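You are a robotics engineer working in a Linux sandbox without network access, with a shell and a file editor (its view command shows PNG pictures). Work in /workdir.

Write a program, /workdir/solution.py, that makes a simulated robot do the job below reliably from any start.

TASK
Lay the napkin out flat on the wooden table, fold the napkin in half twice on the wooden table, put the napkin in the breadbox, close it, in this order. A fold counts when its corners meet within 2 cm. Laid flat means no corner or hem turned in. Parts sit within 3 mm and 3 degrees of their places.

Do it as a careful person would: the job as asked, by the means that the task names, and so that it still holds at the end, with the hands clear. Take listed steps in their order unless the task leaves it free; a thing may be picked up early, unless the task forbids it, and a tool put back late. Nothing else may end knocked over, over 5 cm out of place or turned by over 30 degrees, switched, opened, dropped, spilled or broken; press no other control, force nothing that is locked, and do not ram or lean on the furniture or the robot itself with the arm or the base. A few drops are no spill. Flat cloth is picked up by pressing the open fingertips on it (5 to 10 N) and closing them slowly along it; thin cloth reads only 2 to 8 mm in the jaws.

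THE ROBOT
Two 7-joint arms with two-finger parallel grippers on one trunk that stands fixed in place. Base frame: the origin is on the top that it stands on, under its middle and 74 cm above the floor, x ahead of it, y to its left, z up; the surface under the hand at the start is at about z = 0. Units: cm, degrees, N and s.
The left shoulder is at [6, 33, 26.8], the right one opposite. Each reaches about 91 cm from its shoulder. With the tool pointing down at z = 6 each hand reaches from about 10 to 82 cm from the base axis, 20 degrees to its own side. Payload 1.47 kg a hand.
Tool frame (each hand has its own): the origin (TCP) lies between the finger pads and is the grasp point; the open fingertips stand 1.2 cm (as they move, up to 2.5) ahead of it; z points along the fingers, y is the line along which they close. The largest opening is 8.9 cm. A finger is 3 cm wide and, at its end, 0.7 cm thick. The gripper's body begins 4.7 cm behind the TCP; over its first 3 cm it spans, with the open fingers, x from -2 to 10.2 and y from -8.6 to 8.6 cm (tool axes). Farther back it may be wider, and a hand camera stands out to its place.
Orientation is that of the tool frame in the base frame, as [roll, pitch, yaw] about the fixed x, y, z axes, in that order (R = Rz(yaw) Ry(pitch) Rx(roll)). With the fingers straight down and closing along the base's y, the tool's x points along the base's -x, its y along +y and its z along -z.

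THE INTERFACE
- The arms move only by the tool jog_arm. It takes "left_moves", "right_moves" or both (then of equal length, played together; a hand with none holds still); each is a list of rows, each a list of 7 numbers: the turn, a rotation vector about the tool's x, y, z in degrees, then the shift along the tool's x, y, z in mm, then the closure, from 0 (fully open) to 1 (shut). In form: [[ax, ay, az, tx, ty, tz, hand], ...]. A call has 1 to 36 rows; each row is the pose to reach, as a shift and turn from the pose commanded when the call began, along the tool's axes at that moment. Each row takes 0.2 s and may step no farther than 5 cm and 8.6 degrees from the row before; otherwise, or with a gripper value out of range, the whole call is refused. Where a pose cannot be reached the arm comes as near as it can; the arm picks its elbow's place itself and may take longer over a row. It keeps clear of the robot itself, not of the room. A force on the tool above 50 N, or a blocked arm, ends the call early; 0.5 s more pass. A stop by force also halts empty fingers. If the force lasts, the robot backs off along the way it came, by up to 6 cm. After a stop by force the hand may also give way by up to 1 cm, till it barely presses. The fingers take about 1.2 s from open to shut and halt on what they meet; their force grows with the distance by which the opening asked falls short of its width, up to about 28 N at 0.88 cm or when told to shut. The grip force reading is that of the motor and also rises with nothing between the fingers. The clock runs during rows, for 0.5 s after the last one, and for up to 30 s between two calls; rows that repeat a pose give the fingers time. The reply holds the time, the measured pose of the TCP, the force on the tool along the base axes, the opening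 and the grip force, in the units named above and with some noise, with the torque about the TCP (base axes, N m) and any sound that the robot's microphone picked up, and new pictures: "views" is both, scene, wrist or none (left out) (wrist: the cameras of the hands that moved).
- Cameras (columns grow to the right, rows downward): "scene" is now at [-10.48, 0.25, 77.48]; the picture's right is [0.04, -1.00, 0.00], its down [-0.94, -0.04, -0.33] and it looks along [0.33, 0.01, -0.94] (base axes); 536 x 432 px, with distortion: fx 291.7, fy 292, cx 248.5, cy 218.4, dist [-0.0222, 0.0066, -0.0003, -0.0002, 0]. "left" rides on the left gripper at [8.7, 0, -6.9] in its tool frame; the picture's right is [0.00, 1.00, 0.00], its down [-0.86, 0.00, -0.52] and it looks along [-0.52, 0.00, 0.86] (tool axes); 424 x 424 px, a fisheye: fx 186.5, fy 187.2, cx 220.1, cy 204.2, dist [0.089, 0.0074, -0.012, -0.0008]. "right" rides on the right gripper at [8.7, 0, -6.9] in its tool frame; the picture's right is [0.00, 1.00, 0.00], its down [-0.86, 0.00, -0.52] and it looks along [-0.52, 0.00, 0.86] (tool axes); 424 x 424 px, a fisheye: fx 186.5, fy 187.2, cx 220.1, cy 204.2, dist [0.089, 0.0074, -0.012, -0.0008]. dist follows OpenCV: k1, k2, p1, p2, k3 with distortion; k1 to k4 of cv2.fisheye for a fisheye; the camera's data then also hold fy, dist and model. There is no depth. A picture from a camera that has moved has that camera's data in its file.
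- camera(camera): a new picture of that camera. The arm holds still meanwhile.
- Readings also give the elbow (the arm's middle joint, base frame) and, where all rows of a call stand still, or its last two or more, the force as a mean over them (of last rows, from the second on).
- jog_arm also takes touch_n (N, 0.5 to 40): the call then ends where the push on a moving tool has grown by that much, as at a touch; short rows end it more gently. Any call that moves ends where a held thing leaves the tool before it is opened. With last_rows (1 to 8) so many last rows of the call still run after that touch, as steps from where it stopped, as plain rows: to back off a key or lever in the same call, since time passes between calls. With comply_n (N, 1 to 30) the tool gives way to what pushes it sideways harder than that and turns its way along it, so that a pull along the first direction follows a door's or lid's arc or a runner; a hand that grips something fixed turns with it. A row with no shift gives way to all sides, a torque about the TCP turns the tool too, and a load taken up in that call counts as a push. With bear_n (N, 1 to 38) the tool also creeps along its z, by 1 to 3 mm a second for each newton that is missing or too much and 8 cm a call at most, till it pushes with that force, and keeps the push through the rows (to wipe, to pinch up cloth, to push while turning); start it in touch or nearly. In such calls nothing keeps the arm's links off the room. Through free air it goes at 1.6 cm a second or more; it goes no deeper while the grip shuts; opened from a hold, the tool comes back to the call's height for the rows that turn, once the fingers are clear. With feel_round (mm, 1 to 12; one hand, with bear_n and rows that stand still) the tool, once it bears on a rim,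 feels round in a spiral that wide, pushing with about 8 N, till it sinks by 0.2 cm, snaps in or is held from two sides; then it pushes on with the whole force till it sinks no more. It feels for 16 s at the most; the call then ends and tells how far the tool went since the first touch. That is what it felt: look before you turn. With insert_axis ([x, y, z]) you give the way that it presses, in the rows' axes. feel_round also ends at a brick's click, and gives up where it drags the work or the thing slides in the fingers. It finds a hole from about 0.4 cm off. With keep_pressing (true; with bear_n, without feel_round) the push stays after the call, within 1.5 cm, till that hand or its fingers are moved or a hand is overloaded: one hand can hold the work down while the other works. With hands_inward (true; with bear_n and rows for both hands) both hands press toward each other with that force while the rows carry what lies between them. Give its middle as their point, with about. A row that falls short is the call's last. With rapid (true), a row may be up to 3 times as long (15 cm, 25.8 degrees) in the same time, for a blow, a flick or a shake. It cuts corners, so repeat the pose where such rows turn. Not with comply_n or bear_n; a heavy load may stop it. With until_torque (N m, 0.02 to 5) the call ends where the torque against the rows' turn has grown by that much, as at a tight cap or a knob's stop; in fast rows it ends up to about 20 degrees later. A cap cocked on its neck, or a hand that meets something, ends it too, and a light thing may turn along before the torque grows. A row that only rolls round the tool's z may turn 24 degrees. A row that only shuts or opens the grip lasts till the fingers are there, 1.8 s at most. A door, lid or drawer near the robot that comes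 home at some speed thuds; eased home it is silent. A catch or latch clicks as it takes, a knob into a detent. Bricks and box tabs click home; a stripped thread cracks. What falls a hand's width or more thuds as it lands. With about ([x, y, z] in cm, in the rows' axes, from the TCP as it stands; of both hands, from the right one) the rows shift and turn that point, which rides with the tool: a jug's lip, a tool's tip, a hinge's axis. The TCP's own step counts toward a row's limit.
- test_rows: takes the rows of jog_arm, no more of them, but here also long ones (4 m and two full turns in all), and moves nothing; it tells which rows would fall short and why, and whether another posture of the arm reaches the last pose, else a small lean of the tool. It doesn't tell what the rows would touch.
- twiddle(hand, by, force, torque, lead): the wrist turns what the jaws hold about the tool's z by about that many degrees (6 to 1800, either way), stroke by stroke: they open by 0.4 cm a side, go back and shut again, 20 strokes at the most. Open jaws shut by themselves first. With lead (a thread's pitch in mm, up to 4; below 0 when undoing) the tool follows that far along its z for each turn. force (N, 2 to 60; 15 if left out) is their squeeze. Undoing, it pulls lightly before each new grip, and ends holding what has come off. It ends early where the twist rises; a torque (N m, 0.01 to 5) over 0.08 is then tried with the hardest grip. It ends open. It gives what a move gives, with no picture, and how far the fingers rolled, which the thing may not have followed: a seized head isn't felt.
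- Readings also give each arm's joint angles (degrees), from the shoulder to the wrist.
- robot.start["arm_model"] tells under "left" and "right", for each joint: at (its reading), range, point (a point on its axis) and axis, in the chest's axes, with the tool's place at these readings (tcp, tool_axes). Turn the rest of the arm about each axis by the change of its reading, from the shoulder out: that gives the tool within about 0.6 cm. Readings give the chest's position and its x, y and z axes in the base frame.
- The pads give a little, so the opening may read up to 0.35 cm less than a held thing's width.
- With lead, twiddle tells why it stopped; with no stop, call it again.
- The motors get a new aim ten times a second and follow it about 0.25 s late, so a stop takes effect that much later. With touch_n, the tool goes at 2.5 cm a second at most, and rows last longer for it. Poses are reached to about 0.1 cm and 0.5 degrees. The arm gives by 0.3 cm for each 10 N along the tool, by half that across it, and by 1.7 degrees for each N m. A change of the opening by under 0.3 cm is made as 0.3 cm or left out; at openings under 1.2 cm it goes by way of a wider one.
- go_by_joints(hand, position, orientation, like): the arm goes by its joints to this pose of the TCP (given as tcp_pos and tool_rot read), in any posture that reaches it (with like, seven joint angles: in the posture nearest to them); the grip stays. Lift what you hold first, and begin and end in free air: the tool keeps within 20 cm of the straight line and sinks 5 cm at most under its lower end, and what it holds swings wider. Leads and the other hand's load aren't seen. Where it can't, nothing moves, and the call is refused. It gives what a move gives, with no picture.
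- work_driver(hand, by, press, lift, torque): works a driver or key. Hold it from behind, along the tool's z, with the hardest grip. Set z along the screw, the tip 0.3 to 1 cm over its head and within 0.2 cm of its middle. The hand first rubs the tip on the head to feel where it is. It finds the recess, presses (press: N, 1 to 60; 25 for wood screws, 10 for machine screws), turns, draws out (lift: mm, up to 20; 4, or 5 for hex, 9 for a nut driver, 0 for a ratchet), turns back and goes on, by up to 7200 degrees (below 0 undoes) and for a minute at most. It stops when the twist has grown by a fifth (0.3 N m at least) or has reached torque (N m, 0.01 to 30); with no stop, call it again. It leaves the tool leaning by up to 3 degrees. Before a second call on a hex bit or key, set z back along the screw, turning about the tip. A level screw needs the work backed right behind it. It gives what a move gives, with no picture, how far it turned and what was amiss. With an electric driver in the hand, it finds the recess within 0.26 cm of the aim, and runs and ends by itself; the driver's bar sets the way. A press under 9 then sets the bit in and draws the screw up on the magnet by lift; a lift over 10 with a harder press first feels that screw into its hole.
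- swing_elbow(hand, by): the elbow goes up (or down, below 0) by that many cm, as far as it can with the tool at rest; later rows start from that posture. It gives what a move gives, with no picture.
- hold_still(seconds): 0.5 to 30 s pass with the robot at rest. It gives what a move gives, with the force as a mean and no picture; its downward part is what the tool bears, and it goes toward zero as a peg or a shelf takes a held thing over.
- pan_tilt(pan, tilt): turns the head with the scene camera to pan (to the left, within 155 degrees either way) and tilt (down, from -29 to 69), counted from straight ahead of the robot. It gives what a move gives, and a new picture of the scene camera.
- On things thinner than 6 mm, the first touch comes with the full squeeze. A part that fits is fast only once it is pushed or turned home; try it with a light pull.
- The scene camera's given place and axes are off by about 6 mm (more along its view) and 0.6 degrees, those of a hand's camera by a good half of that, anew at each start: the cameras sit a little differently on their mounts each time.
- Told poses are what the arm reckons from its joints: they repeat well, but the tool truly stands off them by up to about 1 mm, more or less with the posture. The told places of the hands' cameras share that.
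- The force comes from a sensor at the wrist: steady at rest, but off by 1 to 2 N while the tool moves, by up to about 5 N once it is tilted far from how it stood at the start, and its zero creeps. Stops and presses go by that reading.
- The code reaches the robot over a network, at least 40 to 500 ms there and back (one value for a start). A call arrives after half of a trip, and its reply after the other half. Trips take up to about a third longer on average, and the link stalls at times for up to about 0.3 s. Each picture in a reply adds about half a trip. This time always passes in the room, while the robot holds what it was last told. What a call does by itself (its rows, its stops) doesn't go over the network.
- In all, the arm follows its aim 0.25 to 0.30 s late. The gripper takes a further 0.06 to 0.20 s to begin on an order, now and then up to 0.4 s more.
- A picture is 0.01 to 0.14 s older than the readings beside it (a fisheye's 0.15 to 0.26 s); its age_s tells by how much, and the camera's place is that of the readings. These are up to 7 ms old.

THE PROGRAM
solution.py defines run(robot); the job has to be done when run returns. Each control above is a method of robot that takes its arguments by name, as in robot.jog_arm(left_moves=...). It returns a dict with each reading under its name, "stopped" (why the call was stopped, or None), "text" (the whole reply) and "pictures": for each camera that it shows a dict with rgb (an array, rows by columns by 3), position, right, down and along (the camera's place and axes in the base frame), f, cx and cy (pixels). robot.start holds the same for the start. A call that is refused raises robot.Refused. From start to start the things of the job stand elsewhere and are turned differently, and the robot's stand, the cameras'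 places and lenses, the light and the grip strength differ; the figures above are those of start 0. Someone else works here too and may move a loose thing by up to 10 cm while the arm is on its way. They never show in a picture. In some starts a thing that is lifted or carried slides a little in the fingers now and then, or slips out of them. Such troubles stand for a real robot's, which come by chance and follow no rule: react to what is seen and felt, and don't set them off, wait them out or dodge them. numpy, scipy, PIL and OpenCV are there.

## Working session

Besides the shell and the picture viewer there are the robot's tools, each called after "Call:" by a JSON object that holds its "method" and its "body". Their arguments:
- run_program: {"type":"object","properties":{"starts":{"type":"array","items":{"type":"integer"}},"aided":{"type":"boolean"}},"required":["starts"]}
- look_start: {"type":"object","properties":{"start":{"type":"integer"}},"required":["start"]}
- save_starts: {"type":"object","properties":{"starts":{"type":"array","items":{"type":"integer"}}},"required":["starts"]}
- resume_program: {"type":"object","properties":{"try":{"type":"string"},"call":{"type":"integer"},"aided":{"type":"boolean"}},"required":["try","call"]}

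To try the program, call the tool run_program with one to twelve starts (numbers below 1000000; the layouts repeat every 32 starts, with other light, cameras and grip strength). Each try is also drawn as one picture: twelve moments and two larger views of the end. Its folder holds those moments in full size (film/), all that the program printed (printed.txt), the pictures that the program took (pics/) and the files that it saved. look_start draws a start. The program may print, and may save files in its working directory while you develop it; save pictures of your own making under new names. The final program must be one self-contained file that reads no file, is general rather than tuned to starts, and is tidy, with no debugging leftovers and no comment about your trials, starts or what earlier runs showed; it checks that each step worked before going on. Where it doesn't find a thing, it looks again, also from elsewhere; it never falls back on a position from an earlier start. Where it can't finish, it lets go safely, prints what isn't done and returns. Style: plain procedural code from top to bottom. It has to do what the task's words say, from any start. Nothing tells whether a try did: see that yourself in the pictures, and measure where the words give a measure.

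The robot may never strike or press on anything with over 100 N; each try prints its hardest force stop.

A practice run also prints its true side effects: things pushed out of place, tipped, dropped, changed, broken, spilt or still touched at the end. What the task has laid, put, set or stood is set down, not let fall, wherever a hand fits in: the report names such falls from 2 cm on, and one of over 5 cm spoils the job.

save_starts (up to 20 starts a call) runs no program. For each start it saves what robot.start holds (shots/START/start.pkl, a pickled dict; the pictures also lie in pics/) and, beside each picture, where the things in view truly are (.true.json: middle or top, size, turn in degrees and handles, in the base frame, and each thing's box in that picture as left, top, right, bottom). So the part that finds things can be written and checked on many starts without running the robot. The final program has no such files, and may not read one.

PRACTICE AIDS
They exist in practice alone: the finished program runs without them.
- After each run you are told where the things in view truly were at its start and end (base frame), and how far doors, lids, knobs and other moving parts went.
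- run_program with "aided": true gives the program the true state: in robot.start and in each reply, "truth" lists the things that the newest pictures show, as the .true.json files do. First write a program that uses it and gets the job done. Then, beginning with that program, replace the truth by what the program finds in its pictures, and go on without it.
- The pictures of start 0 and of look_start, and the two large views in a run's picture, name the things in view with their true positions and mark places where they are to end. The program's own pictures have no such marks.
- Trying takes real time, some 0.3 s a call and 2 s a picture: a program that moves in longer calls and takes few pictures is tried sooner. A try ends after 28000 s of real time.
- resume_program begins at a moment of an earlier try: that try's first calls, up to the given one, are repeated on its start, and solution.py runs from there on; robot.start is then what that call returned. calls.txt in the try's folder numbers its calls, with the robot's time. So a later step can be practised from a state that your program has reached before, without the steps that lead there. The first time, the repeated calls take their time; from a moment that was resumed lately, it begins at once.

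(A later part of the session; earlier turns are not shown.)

```bash
cd /workdir/dev; wc -l base.py vis.py vbox.py main.py; cat base.py
```

```text
  232 base.py
  163 vis.py
  139 vbox.py
  984 main.py
 1518 total
import time
import numpy as np
import cv2
from scipy.spatial.transform import Rotation as Rot

S = {}
np.set_printoptions(suppress=True, linewidth=200)


def log(*a):
    with open("log.txt", "a") as f:
        print(*a, file=f)

HANDS = ("left", "right")
BASE = {"left": np.array([6.0, 33.0]), "right": np.array([6.0, -33.0])}


def unit(deg):
    return np.array([np.cos(np.radians(deg)), np.sin(np.radians(deg))])


def angle(v):
    return float(np.degrees(np.arctan2(v[1], v[0])))


def wrap(a, period=360.0):
    return (a + period / 2) % period - period / 2


def rotation(pose):
    """pose = [x, y, z, cam, tx, ty]: cam is the bearing of the hand's camera from the fingers, (tx, ty) the lean of the hand's top in degrees."""
    lean = Rot.from_rotvec([-pose[5], pose[4], 0.0], degrees=True)
    return (lean * Rot.from_euler("z", pose[3], degrees=True)).as_matrix() @ np.diag([1.0, -1.0, -1.0])


def P(xy, z, cam, lean=(0.0, 0.0)):
    return np.array([xy[0], xy[1], z, cam, lean[0], lean[1]], float)


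def twist(h, xy, cam):
    return wrap(cam - angle(np.asarray(xy[:2]) - BASE[h]))


def note(r):
    S["n"] = S.get("n", -1) + 1
    if "time_s" in r:
        S["last"] = r
    for h in HANDS:
        if h + "_tcp_pos" in r:
            p = np.array(r[h + "_tcp_pos"], float)
            R = Rot.from_euler("xyz", r[h + "_tool_rot"], degrees=True).as_matrix()
            up = -R[:, 2]
            lean = up[:2] / (np.linalg.norm(up[:2]) + 1e-9) * np.degrees(np.arccos(np.clip(up[2], -1, 1)))
            cam = angle(Rot.from_rotvec([lean[1], -lean[0], 0.0], degrees=True).apply(R[:, 0]))
            tw = twist(h, p, cam)
            roll = r[h + "_joint angles"][6] * (1 if h == "left" else -1)
            S[h] = P(p, p[2], angle(p[:2] - BASE[h]) + roll + wrap(tw - roll), lean)
    if "truth" in r:
        tr = r["truth"]
        for t in (tr["things"] if isinstance(tr, dict) else tr):
            S.setdefault("truth", {})[t["name"]] = t
    return r


def begin(robot):
    S["robot"] = robot
    note(robot.start)
    S["grip"] = {h: float(np.clip(1 - robot.start[h + "_grip_width"] / 8.9, 0, 1)) if robot.start[h + "_grip_force"] < 10 else 1.0 for h in HANDS}


def rows_for(h, poses, grips):
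    p0, R0 = S[h][:3], rotation(S[h])
    return [[*map(float, Rot.from_matrix(R0.T @ rotation(q)).as_rotvec(degrees=True)), *map(float, R0.T @ (q[:3] - p0) * 10), float(g)] for q, g in zip(poses, grips)]


def play(paths, grips=None, views="none", **kw):
    n = len(next(iter(paths.values())))
    grips = grips or {}
    for i in range(0, n, 36):
        args = {}
        for h, poses in paths.items():
            g = np.broadcast_to(grips.get(h, S["grip"][h]), n)[i:i + 36]
            args[h + "_moves"] = rows_for(h, poses[i:i + 36], g)
            S["grip"][h] = float(g[-1])
        r = note(S["robot"].jog_arm(**args, views=views if i + 36 >= n else "none", **kw))
        if r["stopped"]:
            if "touch_n" not in kw:
                log("   STOPPED:", r["stopped"], *((h, S[h].round(0), r[h + "_elbow"], r[h + "_joint angles"]) for h in paths))
            break
    for h in paths:
        e = np.linalg.norm(S[h][:3] - paths[h][-1][:3])
        if e > 0.95 and not r["stopped"] and "bear_n" not in kw:
            log("   SHORT", h, e, paths[h][-1].round(1), S[h].round(1), [l for l in r["text"].split("\n") if not l.startswith(("left_", "right_", "chest", "head", "time"))])
    return r


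def between(h, a, b, t, curved):
    q = a + (b - a) * t
    if curved:
        u, v = a[:2] - BASE[h], b[:2] - BASE[h]
        q[:2] = BASE[h] + unit(angle(u) * (1 - t) + angle(v) * t) * (np.linalg.norm(u) * (1 - t) + np.linalg.norm(v) * t)
    return q


def sideways(h):
    """How far the elbow stands to the left of the plane in which the arm reaches out."""
    return (S["last"][h + "_elbow"][:2] - BASE[h]) @ unit(angle(S[h][:2] - BASE[h]) + 90)


def off_the_wall(h, q, aside):
    """Leans the hand away from its base where the elbow, which stands so far aside, would else swing back to the wall behind the table."""
    out = q[:2] - BASE[h]
    way, more = unit(angle(out)), np.arange(0.0, 40.0)
    c, s = unit(-q[4:] @ way - more)
    wr, wz = np.linalg.norm(out) - 24.7 * s - 7.6 * c, q[2] + 24.7 * c - 7.6 * s - 26.8
    d = np.clip(np.hypot(wr, wz), 14, 64.5)
    elbow = 29.8 * np.sin(np.arctan2(wr, wz) - np.arccos((29.8**2 + d * d - 35.1**2) / (2 * 29.8 * d)))
    least = (S.get("edge", 60) - 71.5 + aside * way[1] + 4 * abs(way[1])) / max(way[0], 0.1)
    return q + np.r_[0, 0, 0, 0, way * np.interp(min(least, -7), np.maximum.accumulate(elbow), more)]


def route(goals, step=4.0, turn=7.5, curved=False):
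    """Rows through each hand's poses, played together, none longer than step or turning more than turn."""
    goals = {h: (g if isinstance(g, list) else [g]) for h, g in goals.items()}
    paths = {h: [S[h]] for h in goals}
    for k in range(max(len(g) for g in goals.values())):
        fine = {}
        for h, g in goals.items():
            q = g[min(k, len(g) - 1)].copy()
            q[3] = angle(q[:2] - BASE[h]) + twist(h, q, q[3])
            fine[h] = np.array([paths[h][-1]] + [off_the_wall(h, between(h, paths[h][-1], q, t, curved), sideways(h)) for t in np.arange(1, 21) / 20])
        steps = np.diff(list(fine.values()), axis=1)
        cost = np.maximum(np.linalg.norm(steps[..., :3], axis=2) / step, np.linalg.norm(steps[..., 3:], axis=2) / turn).max(0)
        cost = np.r_[0, np.cumsum(cost + 1e-6)]
        for h in goals:
            paths[h] += [np.array([np.interp(c, cost, col) for col in fine[h].T]) for c in np.linspace(0, cost[-1], int(cost[-1]) + 2)[1:]]
    return {h: p[1:] for h, p in paths.items()}


def move(goals, step=4.0, turn=7.5, curved=False, **kw):
    return play(route(goals, step, turn, curved), **kw)


def shifted(h, dx=0.0, dy=0.0, dz=0.0):
    return S[h] + [dx, dy, dz, 0, 0, 0]


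def closure(width):
    return float(np.clip(1 - width / 8.9, 0, 1))


def show(tag, *hands):
    r = S["last"]
    log(f"[{tag}] call={S['n']} t={r.get('time_s')} real={time.time() - S.setdefault('t0', time.time()):.0f}")
    for h in hands:
        log("    ", h, S[h].round(1), *(f"{k}={r.get(h + '_' + k)}" for k in ("force", "moment", "grip_width", "elbow")))


def nap():
    t = S.get("truth", {}).get("napkin")
    if t:
        k = np.array(t["own_corners"])
        d = np.linalg.norm(k[:, None] - k, axis=2)[np.triu_indices(4, 1)]
        log("     napkin", t["own_corners"], t["lies_open"], t["top_z"], "apart", np.sort(d).round(1))
    return t


def lid_truth():
    for name in ("breadbox", "breadbox lid"):
        t = S.get("truth", {}).get(name)
        if t:
            log("     true", name, t.get("centre"), t.get("yaw"), t.get("tilt"), t.get("foot_top_z"))


def snap(cam, tag="pic"):
    pic = note(S["robot"].camera(camera=cam))["pictures"][cam]
    keep(pic, tag)
    return pic


def keep(pic, tag):
    import pickle
    pickle.dump({"pic": pic, "truth": S.get("truth"), "hands": {h: S[h] for h in HANDS}, "S": {k: S[k] for k in ("mount", "box", "lid", "edge") if k in S}}, open(f"k{S['n']:03d}_{tag}.pkl", "wb"))


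def air(h, xy, z, cam):
    """A pose that leans toward the arm's base as far as its reach needs."""
    out = np.asarray(xy[:2], float) - BASE[h]
    r = np.linalg.norm(out)
    for t in range(0, 85):
        c, s = unit(t)
        if np.hypot(r - 24.7 * s - 7.6 * c, z + 24.7 * c - 7.6 * s - 26.8) < 61:
            break
    return P(xy, z, cam, -out / r * t)


def posture(h, pose):
    """Joint angles near the pose with the elbow straight up."""
    out = pose[:2] - BASE[h]
    r = np.linalg.norm(out)
    t = -pose[4:] @ out / r
    c, s = unit(t)
    wr, wz = r - 24.7 * s - 7.6 * c, pose[2] + 24.7 * c - 7.6 * s - 26.8
    d = np.clip(np.hypot(wr, wz), 14, 64.5)
    j4 = 202.9 - np.degrees(np.arccos((29.8**2 + 35.1**2 - d * d) / (2 * 29.8 * 35.1)))
    j2 = np.degrees(np.arctan2(wr, wz) - np.arccos((29.8**2 + d * d - 35.1**2) / (2 * 29.8 * d))) - 10.2
    side = -1 if h == "left" else 1
    return [float(a) for a in (side * angle(out), j2, 0, j4, 0, 180 - j4 - j2 + t, -side * twist(h, pose, pose[3]))]


def raise_elbows(hands):
    """Brings elbows that have wandered aside back up."""
    for h in hands:
        before = sideways(h)
        if abs(before) > 4:
            try:
                t, p = S["last"]["time_s"], S[h]
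                note(S["robot"].swing_elbow(hand=h, by=15))
                log("   elbow", h, round(before, 1), "->", round(sideways(h), 1), "dt", round(S["last"]["time_s"] - t, 1), (S[h] - p).round(1), S["last"]["stopped"])
            except S["robot"].Refused as e:
                log("   elbow refused", h, round(before, 1), e)


def swing(h, pose):
    pose = off_the_wall(h, pose, 0)
    try:
        r = note(S["robot"].go_by_joints(hand=h, position=[float(a) for a in pose[:3]], orientation=[float(a) for a in Rot.from_matrix(rotation(pose)).as_euler("xyz", degrees=True)], like=posture(h, pose)))
        if r["stopped"]:
            log("   swing stopped", r["stopped"])
    except S["robot"].Refused as e:
        log("   swing refused", h, pose.round(1), e)
        move({h: pose})
```

```bash
cd /workdir/dev; sed -n 1,420p main.py
```

```text
CLOTH, NEAR = 33.6, 23.0
TAIL, RIDGE, SKEW = 0.7, 3.7, 50
BITE, TAUT = TAIL + RIDGE, 27.3


HELD_BIAS = np.array([-0.08, 0.1, 0.0])
SIDES = (("left", 1), ("right", -1))
CORNERS = (45, 135, -135, -45)


class Trouble(Exception):
    pass


def at(q, z):
    return np.r_[q[:2], z, q[3:]]


def off(q, xy, dz=0.0):
    return q + np.r_[xy, dz, 0, 0, 0]


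def width(h):
    return S["last"][h + "_grip_width"]


def picture(h, tag):
    pic = corrected(note(S["robot"].camera(camera=h))["pictures"][h], S["mount"][h])
    keep(pic, tag)
    return pic


def go(h, pose, grip=None):
    """Through free air to the pose; by the joints if the elbow has wandered or the turn is long."""
    if h == "left" and pose[1] < S["right"][1] + 24 and S["right"][1] > -44:
        rise()
        go("right", P([36, -54], 22, -45), 0)
    for again in (False, True):
        if again or abs(sideways(h)) > 5 or abs(twist(h, pose, pose[3]) - twist(h, S[h], S[h][3])) > 80:
            swing(h, pose)
        stopped = move({h: [pose, pose]}, 4.5, 8.3, curved=True, grips=None if grip is None else {h: grip})["stopped"]
        if not stopped and np.linalg.norm(S[h][:3] - pose[:3]) < 1.5:
            return raise_elbows([h] * (abs(sideways(h)) > 7))
    raise Trouble(f"the {h} hand can't get to {pose[:3].round()}")


def rise(z=14):
    """Lifts the low hands; the right one first comes out from under the left arm."""
    if S["right"][1] > 26:
        move({"right": at(off(S["right"], [3, 22 - S["right"][1]]), max(S["right"][2], 8))})
    low = {h: at(S[h], z) for h in HANDS if S[h][2] < z - 3}
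    if low:
        move(low)


def park_right():
    park = P([44, -30], 22, -45)
    if S["right"][1] > -44 and np.abs(S["right"] - park).max() > 1.5:
        go("right", park, 0)


def zone():
    """The free stretch of table between the box and the lid."""
    half = lambda q: SIDE / 2 * np.abs(unit(q[2])).sum()
    return S["box"][1] + half(S["box"]), S["lid"][1] - half(S["lid"])


def update_things(view):
    for name, top in (("box", RIM), ("lid", PLATE)):
        if np.linalg.norm(view["eye"][:2] - S[name][:2]) < 48:
            score, place = find_square(view, top, S[name])
            if score > 0.27:
                if np.linalg.norm(place[:2] - S[name][:2]) > 2:
                    log("   MOVED", name, S[name].round(1), place.round(1), round(score, 2))
                S[name] = place


def look(tag, xy=None, z=27, cam=0):
    rise()
    park_right()
    go("left", P([37, zone()[0] + 20] if xy is None else xy, z, cam), 0)
    view = top_view(picture("left", tag), 0.4)
    show(tag); nap()
    return view


def survey_table():
    S["mount"] = {}
    move({"left": shifted("left", dz=0.2), "right": P([36, -16], 28, 150)}, grips={"left": 0, "right": 0})
    swing("right", P([34, -26], 24, -20))
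    swing("left", P([40, 2], 30, 0))
    for h in HANDS:
        pic = snap(h, "mount")
        error, quality = mount_error(pic)
        log("mount", h, error.round(2), round(quality, 2))
        S["mount"][h] = error if quality > 0.25 else np.zeros(3)
    for y in (2, 50, 25, 65, -15):
        go("left", P([40, y], 30, 0))
        view = top_view(picture("left", "zone"), 0)
        for near in ([40, y - 16], [40, y + 6]):
            place = find_square(view, 3, find_square(view, 3, near)[1])[1]
            name = "lid" if find_knob(view, place, 7)[0] > 0.3 else "box"
            score, place = find_square(view, PLATE if name == "lid" else RIM, place)
            log("  square", name, round(score, 2), place.round(1))
            if score > 0.35 and name not in S:
                S[name] = place
        if "edge" not in S and "box" in S and far_edge(view, S["box"][1] + 17, S["box"][1] + 42):
            S["edge"] = far_edge(view, S["box"][1] + 17, S["box"][1] + 42) - 0.8
        if cloth_mask(view).any():
            S["seen"] = outline(cloth_mask(view)).mean(0)
        if all(k in S for k in ("box", "lid", "edge")):
            log("  table", S["box"], S["lid"], S["edge"]); lid_truth()
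            return True
    return False


def over(xy):
    """Where the left hand best looks down on a place from."""
    out = np.asarray(xy) - BASE["left"]
    if xy[1] > 42 and xy[0] < 28:
        return BASE["left"] + unit(min(angle(out), 85) - 5) * max(31, np.linalg.norm(out)), 22, min(angle(out), 85) + 65
    return np.array([np.clip(xy[0], 36, 45), max(xy[1], -20)]), 27, 0


def find_napkin(tag):
    """The rim of the napkin, from a view that shows as much of it as can be had."""
    best = None
    for place in (S.pop("seen", None), None, np.array([12.0, 58.0]), np.array([34.0, -10.0]), np.array([40.0, 55.0])):
        for _ in range(2):
            view = look(tag, *(() if place is None else over(place)))
            update_things(view)
            mask = cloth_mask(view)
            if mask.sum() * RES**2 < 25:
                break
            rim = survey(view, mask)
            if best is None or rim["seen"].mean() > best["seen"].mean():
                best = rim
            if rim["seen"].mean() > 0.93:
                return rim
            place = (rim["rim"].min(0) + rim["rim"].max(0)) / 2
        if best is not None:
            return best
    raise Trouble("the napkin is not in sight")


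def surface(xy):
    """Height of what lies under a fingertip here, or None where a finger can't press."""
    for name, inner, top in (("box", SIDE / 2 - 3, 0.6), ("lid", SIDE / 2 + 1, PLATE)):
        d = np.abs(np.array([unit(S[name][2]), unit(S[name][2] + 90)]) @ (xy - S[name][:2])).max()
        if d < inner:
            return None if name == "lid" and d < 5 else top
        if name == "box" and d < SIDE / 2 + 2:
            return None
    return None if xy[0] > S["edge"] + 0.3 else 0.0


def can_pinch(h, tip, out):
    xy = tip - BITE * unit(out)
    heights = [surface(xy), surface(tip - unit(out) * TAIL)]
    clear = np.linalg.norm(xy) > 14 and (np.linalg.norm(xy - BASE["right"]) > 20 if h == "left" else xy[1] < 27)
    return None not in heights and heights[0] == heights[1] and 19.5 < np.linalg.norm(xy - BASE[h]) < 73 and clear


def hold(h, xy, z, cam):
    """Like air, within the wrist's range; a hand leans away from its own base when close to it, the right one also from the left arm."""
    roll = twist(h, S[h], S[h][3]) + wrap(twist(h, xy, cam) - twist(h, S[h], S[h][3]))
    out = xy - BASE[h]
    pose = air(h, xy, z, angle(out) + np.clip(roll, -162, 162))
    pose[4:] += unit(angle(out)) * 2.4 * max(0, NEAR - np.hypot(np.linalg.norm(out), z - 3))
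    if h == "right" and xy[0] < 36:
        pose[5] = min(pose[5], -np.clip(xy[1] - 26, 0, 10))
    return pose


def level(h, xy, cam):
    """The lean that a hand needs to get down here, laid along its camera's bearing so that both fingertips stay level."""
    out = xy - BASE[h]
    lean = air(h, xy, 3, cam)[4:] + unit(angle(out)) * 2.4 * max(0, NEAR - np.linalg.norm(out))
    share = lean @ unit(cam) / (np.linalg.norm(lean) + 1e-9)
    return unit(cam) * np.linalg.norm(lean) * share / max(share**2, 0.4)


def descend(poses):
    move({h: at(q, 7.5) for h, q in poses.items()})
    move(poses, 1.0, touch_n=10)
    if any(np.linalg.norm(S[h][:3] - q[:3]) > 1.2 for h, q in poses.items()):
        show("short", *poses)
        raise Trouble("a hand could not get down to the napkin")


def reach_over(spots, opening, rolls=None):
    """Brings each hand over its spot, given with its camera's bearing, and gives the poses that are just above the cloth."""
    close = len(spots) == 2 and np.linalg.norm(spots["left"][0] - spots["right"][0]) < 16
    poses = {h: P(xy, (surface(xy) or 0) + 3.2, cam, level(h, xy, cam) + 8 * (close and h == "left") * unit(cam) + (rolls[h] if rolls else 0)) for h, (xy, cam) in spots.items()}
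    rise(11)
    for h in HANDS:
        if h in poses:
            go(h, at(poses[h], 11), closure(opening))
    return poses


def press(hands, opening):
    """Presses the open fingertips down and rolls each hand until both of its fingers bear."""
    rest, half = S["last"], opening / 2 + 0.35
    roll, gain = dict.fromkeys(hands, 0.0), dict.fromkeys(hands, 2.8)
    for rows in (6, 3, 3, 3, 3):
        r = play({h: [S[h] + np.r_[0, 0, 0, 0, roll[h] * unit(S[h][3] + 90)]] * rows for h in hands}, bear_n=8)
        shares = {}
        for h in hands:
            f, m = (np.subtract(r[h + key], rest[h + key]) for key in ("_force", "_moment"))
            shares[h] = (100 * np.array([-m[1], m[0]]) - 2.3 * f[:2]) @ unit(S[h][3] + 90) / max(f[2], 3) / half
            gain[h] /= 2 if shares[h] * roll[h] > 0.1 else 1
            roll[h] = -gain[h] / half * np.clip(shares[h], -1, 1)
        log("     press", *(f"{h} {shares[h]:.2f} z {S[h][2]:.2f}" for h in hands))
        if max(map(abs, shares.values())) < 0.45:
            break


def gather(drifts, start, end=0.0, force=8):
    """Closes the pressed fingers along the cloth, or opens them; each hand drifts so far for each cm that it closes."""
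    for _ in range(3):
        widths = [*np.linspace(start, end, int(abs(start - end) / 0.5) + 2)[1:], end]
        paths = {h: [off(S[h], drift * (start - w)) for w in widths] for h, drift in drifts.items()}
        if not play(paths, {h: [closure(w) for w in widths] for h in drifts}, bear_n=force)["stopped"]:
            break
        start = min(map(width, drifts))
    show("gathered", *drifts)


def pinch(tips, ridge=RIDGE, tail=TAIL):
    """tips: for each hand, a tip of the cloth, the bearing in which it points, and the bearing of the hand's camera. The outer finger presses on the tip and draws it to the inner one. A hand that comes up with less than two layers bites deeper."""
    outs = {h: unit(tips[h][1]) for h in tips}
    poses = reach_over({h: (xy - outs[h] * (tail + ridge / 2), cam) for h, (xy, _, cam) in tips.items()}, ridge)
    descend(poses)
    empty = list(tips)
    for tries in range(3):
        opening = ridge + 0.9 * tries
        if tries:
            move({h: [shifted(h, dz=1.5)] for h in empty})
            let_go(empty, opening)
            move({h: off(poses[h], -outs[h] * (0.5 + 1.3 * tries), 0.4) for h in empty}, 1.0)
        press(empty, opening)
        gather({h: -0.45 * outs[h] for h in empty}, opening)
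        S["out"].update({h: tips[h][1] - S[h][3] for h in empty})
        empty = [h for h in tips if width(h) < 0.135]
        if not empty:
            return
        log("   EMPTY", empty)
    nap()
    raise Trouble("a pinch came up empty")


def outward(h):
    """The bearing of the tip that this hand holds."""
    return S[h][3] + S["out"][h]


def carry(goals, step=4.0, **kw):
    r = move(goals, step, **kw)
    if (r["stopped"] and "touch_n" not in kw) or any(width(h) < 0.05 for h in goals):
        show("lost", *goals)
        raise Trouble("the napkin was lost or a hand was stopped")


def let_go(hands, opening=3.0):
    play({h: [S[h]] for h in hands}, grips={h: closure(opening) for h in hands})


def unpinch(hands, opening=RIDGE + 1.2):
    """The pinch in reverse: presses the fingertips down, the outer one the harder, and draws the ridge flat."""
    move({h: np.r_[S[h][:4], level(h, S[h][:2], S[h][3]) + 1.2 * unit(outward(h))] for h in hands})
    play({h: [S[h]] * 5 for h in hands}, bear_n=4)
    widths = [0, *np.linspace(0, opening, 9)[1:], opening]
    play({h: [off(S[h], unit(outward(h)) * w * 0.47) for w in widths] for h in hands}, {h: [closure(w) for w in widths] for h in hands}, bear_n=4)
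    show("unpinched", *hands)
    move({h: shifted(h, dz=9) for h in hands}, step=2.5)


def recover():
    """Sets down whatever is still held and opens the hands."""
    try:
        set_down()
    except Trouble:
        pass
    let_go(HANDS)


def set_down():
    held = [h for h in HANDS if S["grip"][h] > 0.97 and width(h) > 0.1]
    if any(S[h][2] > 7 for h in held):
        h = held[0]
        let_go([other for other in HANDS if other != h])
        if h == "left":
            move({"right": shifted("right", dy=-8, dz=max(0, 14 - S["right"][2]))})
            park_right()
            draw_in()
        else:
            move({"left": shifted("left", dy=8, dz=max(0, 14 - S["left"][2]))})
            go("left", P([42, zone()[0] + 52], 24, 0))
            y, cam = zone()[0] + 14, S[h][3]
            move({h: [air(h, [S["edge"] + dx, y], z, cam) for dx, z in ((-14, 42), (3, 38), (3, 26), (-8, 15), (-36, 4.5))]})
    elif held and max(S[h][2] for h in held) < 3.6:
        unpinch(held)


def cam_for(h, tip, out):
    """The camera's bearing for a pinch: the one that keeps it ahead of the hands in the carry, if the wrist allows."""
    cam = out - 90 * dict(SIDES)[h]
    return cam if abs(twist(h, tip, cam)) < 150 else cam + 180


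def lift(z):
    """The left hand's way up with what it holds, clear of its own shoulder."""
    q = S["left"]
    out = q[:2] - BASE["left"]
    return [at(q, min(q[2] + 10, z)), air("left", BASE["left"] + unit(angle(out)) * np.clip(np.linalg.norm(out), 34, 45), z, q[3])]


def draw_in():
    """Hangs what the left hand holds over the table's far edge and draws it in, so that its lowest corner comes to lie free."""
    h, y0 = "left", zone()[0]
    start, end = np.array([S["edge"] + 4, y0 + 36]), np.array([S["edge"] - 37, y0 + 5.5])
    carry({h: lift(47) + [air(h, start, 45, 10)]}, 4.5, curved=True)
    carry({h: [air(h, start + (end - start) * t, z, 10 - 50 * t) for t, z in ((0, 28), (0.25, 17), (0.6, 9), (1, 4.5))]}, 4)
    S["used"] = S["used"][:1] + [end]


def drape(tip, out):
    pinch({"left": (tip, out, cam_for("left", tip, out))}, 4.6, 1.2)
    S["used"] = [tip]
    draw_in()
    let_go(["left"])


def abreast(mid, z, line, gap, cams):
    """Both hands on a line of this bearing from the right one to the left one."""
    return {h: hold(h, mid + side * unit(line) * gap / 2, z, cams[h]) + np.r_[0, 0, 0, 0, unit(cams[h]) * 9 * (gap < 16 and h == "left")] for h, side in (("left", 1), ("right", -1))}


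def together(*stages):
    return {h: [s[h] for s in stages] for h in HANDS}


def line_of(right, left):
    return 90 + wrap(angle(left[:2] - right[:2]) - 90)


def span():
    """The middle between the hands, the bearing from the right one to the left one, and their distance."""
    return (S["left"][:2] + S["right"][:2]) / 2, line_of(S["right"], S["left"]), np.linalg.norm(S["left"][:2] - S["right"][:2])


def middle():
    """Where the napkin is laid out: along the far edge, with all its corners in reach."""
    return np.array([S["edge"] - 17.8, max(zone()[0] + 20, min(33, 33 - 1.6 * (S["edge"] - 54.3)))])


def spread(side, skew, widest):
    """Hangs the napkin between the hands, draws it taut up to the widest gap, and lays it out: toward the far edge (side 1) or from over it (side -1). skew: the bearing of the held tips from the held edge's outer side."""
    mid, line, gap = span()
    turns = {h: wrap(90 - 90 * side + side * s * skew - outward(h)) for h, s in SIDES}
    cams = {h: S[h][3] for h in HANDS}
    stage = lambda xy, z, t, slack=0.4: abreast(np.array(xy), z, line + (90 - line) * t, gap - slack, {h: cams[h] + turns[h] * t for h in HANDS})
    centre = middle()
    centre[1] = max(centre[1], zone()[0] + 5 + max(gap, widest) / 2)
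    first = mid + 10 * side * unit(line + 90)
    first[0] = np.clip(first[0], 28, 46)
    high = np.array([S["edge"] - (24 if side > 0 else 12), centre[1]])
    carry(together(stage(mid, 7, 0), stage(first, 23, 0.5), stage(high, 35, 1)), 3)
    raise_elbows(HANDS)
    if widest > gap + 0.5:
        r = move(stage(high, 35, 1, gap - widest), 0.25, touch_n=2.5)
        log("   stretch", round(gap, 1), "to", round(span()[2], 1), "of", round(widest, 1), bool(r["stopped"])); show("taut", *HANDS)
        gap = span()[2] - 0.6 * bool(r["stopped"])
    end = centre + [side * (CLOTH / 2 - BITE * unit(skew)[0]), max(0, 13 - gap / 2)]
    end[0] = max(end[0], 22)
    hang = np.array([max(21.5, end[0] - 32) if side > 0 else S["edge"] + 3, end[1]])
    carry(together(stage(hang, 36, 1), stage(hang, 36, 1)), 3)
    path = ((0, 34.5), (0.08, 32.5), (0.22, 29.5), (0.53, 20), (0.84, 9)) if side > 0 else ((0, 25), (0.22, 17), (0.7, 8))
    carry(together(*[stage(hang + (end - hang) * t, z, 1) for t, z in path], stage(end - [1.3 * side, 0], 5, 1, 0.2), stage(end, 3.4, 1, 0)), 3)
    show("down", *HANDS)
    unpinch(HANDS)


def corner_near(rim, guess, out, span=7.0):
    """Where the two edges that leave a corner meet, or None if they aren't seen."""
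    normals, levels = [], []
    for side in (1, -1):
        t, n = unit(out + 180 + 45 * side), unit(out - 45 * side)
        s, d = (rim - guess) @ t, (rim - guess) @ n
        near = (s > 2.5) & (s < span) & (np.abs(d) < np.minimum(s - 0.5, 3.5))
        if near.sum() < 10:
            return None
        normals.append(n)
        levels.append(guess @ n + np.median(d[near]))
    return np.linalg.solve(normals, levels)


def sides_of(corners):
    c = np.array([corners[out] for out in CORNERS])
    return np.linalg.norm(c - np.roll(c, -1, 0), axis=1)


def rectangle(rim):
    """The corners of a roughly oblong rim by their bearings, its yaw, its four sides, and how far each corner's tip falls short."""
    if len(rim) < 100:
        raise Trouble("the napkin is not in sight")
    box = cv2.boxPoints(cv2.minAreaRect(rim.astype(np.float32))).astype(float)
    yaw = wrap(angle(box[1] - box[0]), 90)
    corners, short = {}, {}
    for out in CORNERS:
        c = box[np.argmax(box @ unit(out + yaw))]
        for _ in range(2):
            better = corner_near(rim, c, out + yaw, 9)
            c = c if better is None else better
        corners[out], short[out] = c, c @ unit(out + yaw) - (rim @ unit(out + yaw)).max()
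    c, sides = np.array(list(corners.values())), sides_of(corners)
    area = cv2.contourArea(rim.astype(np.float32))
```

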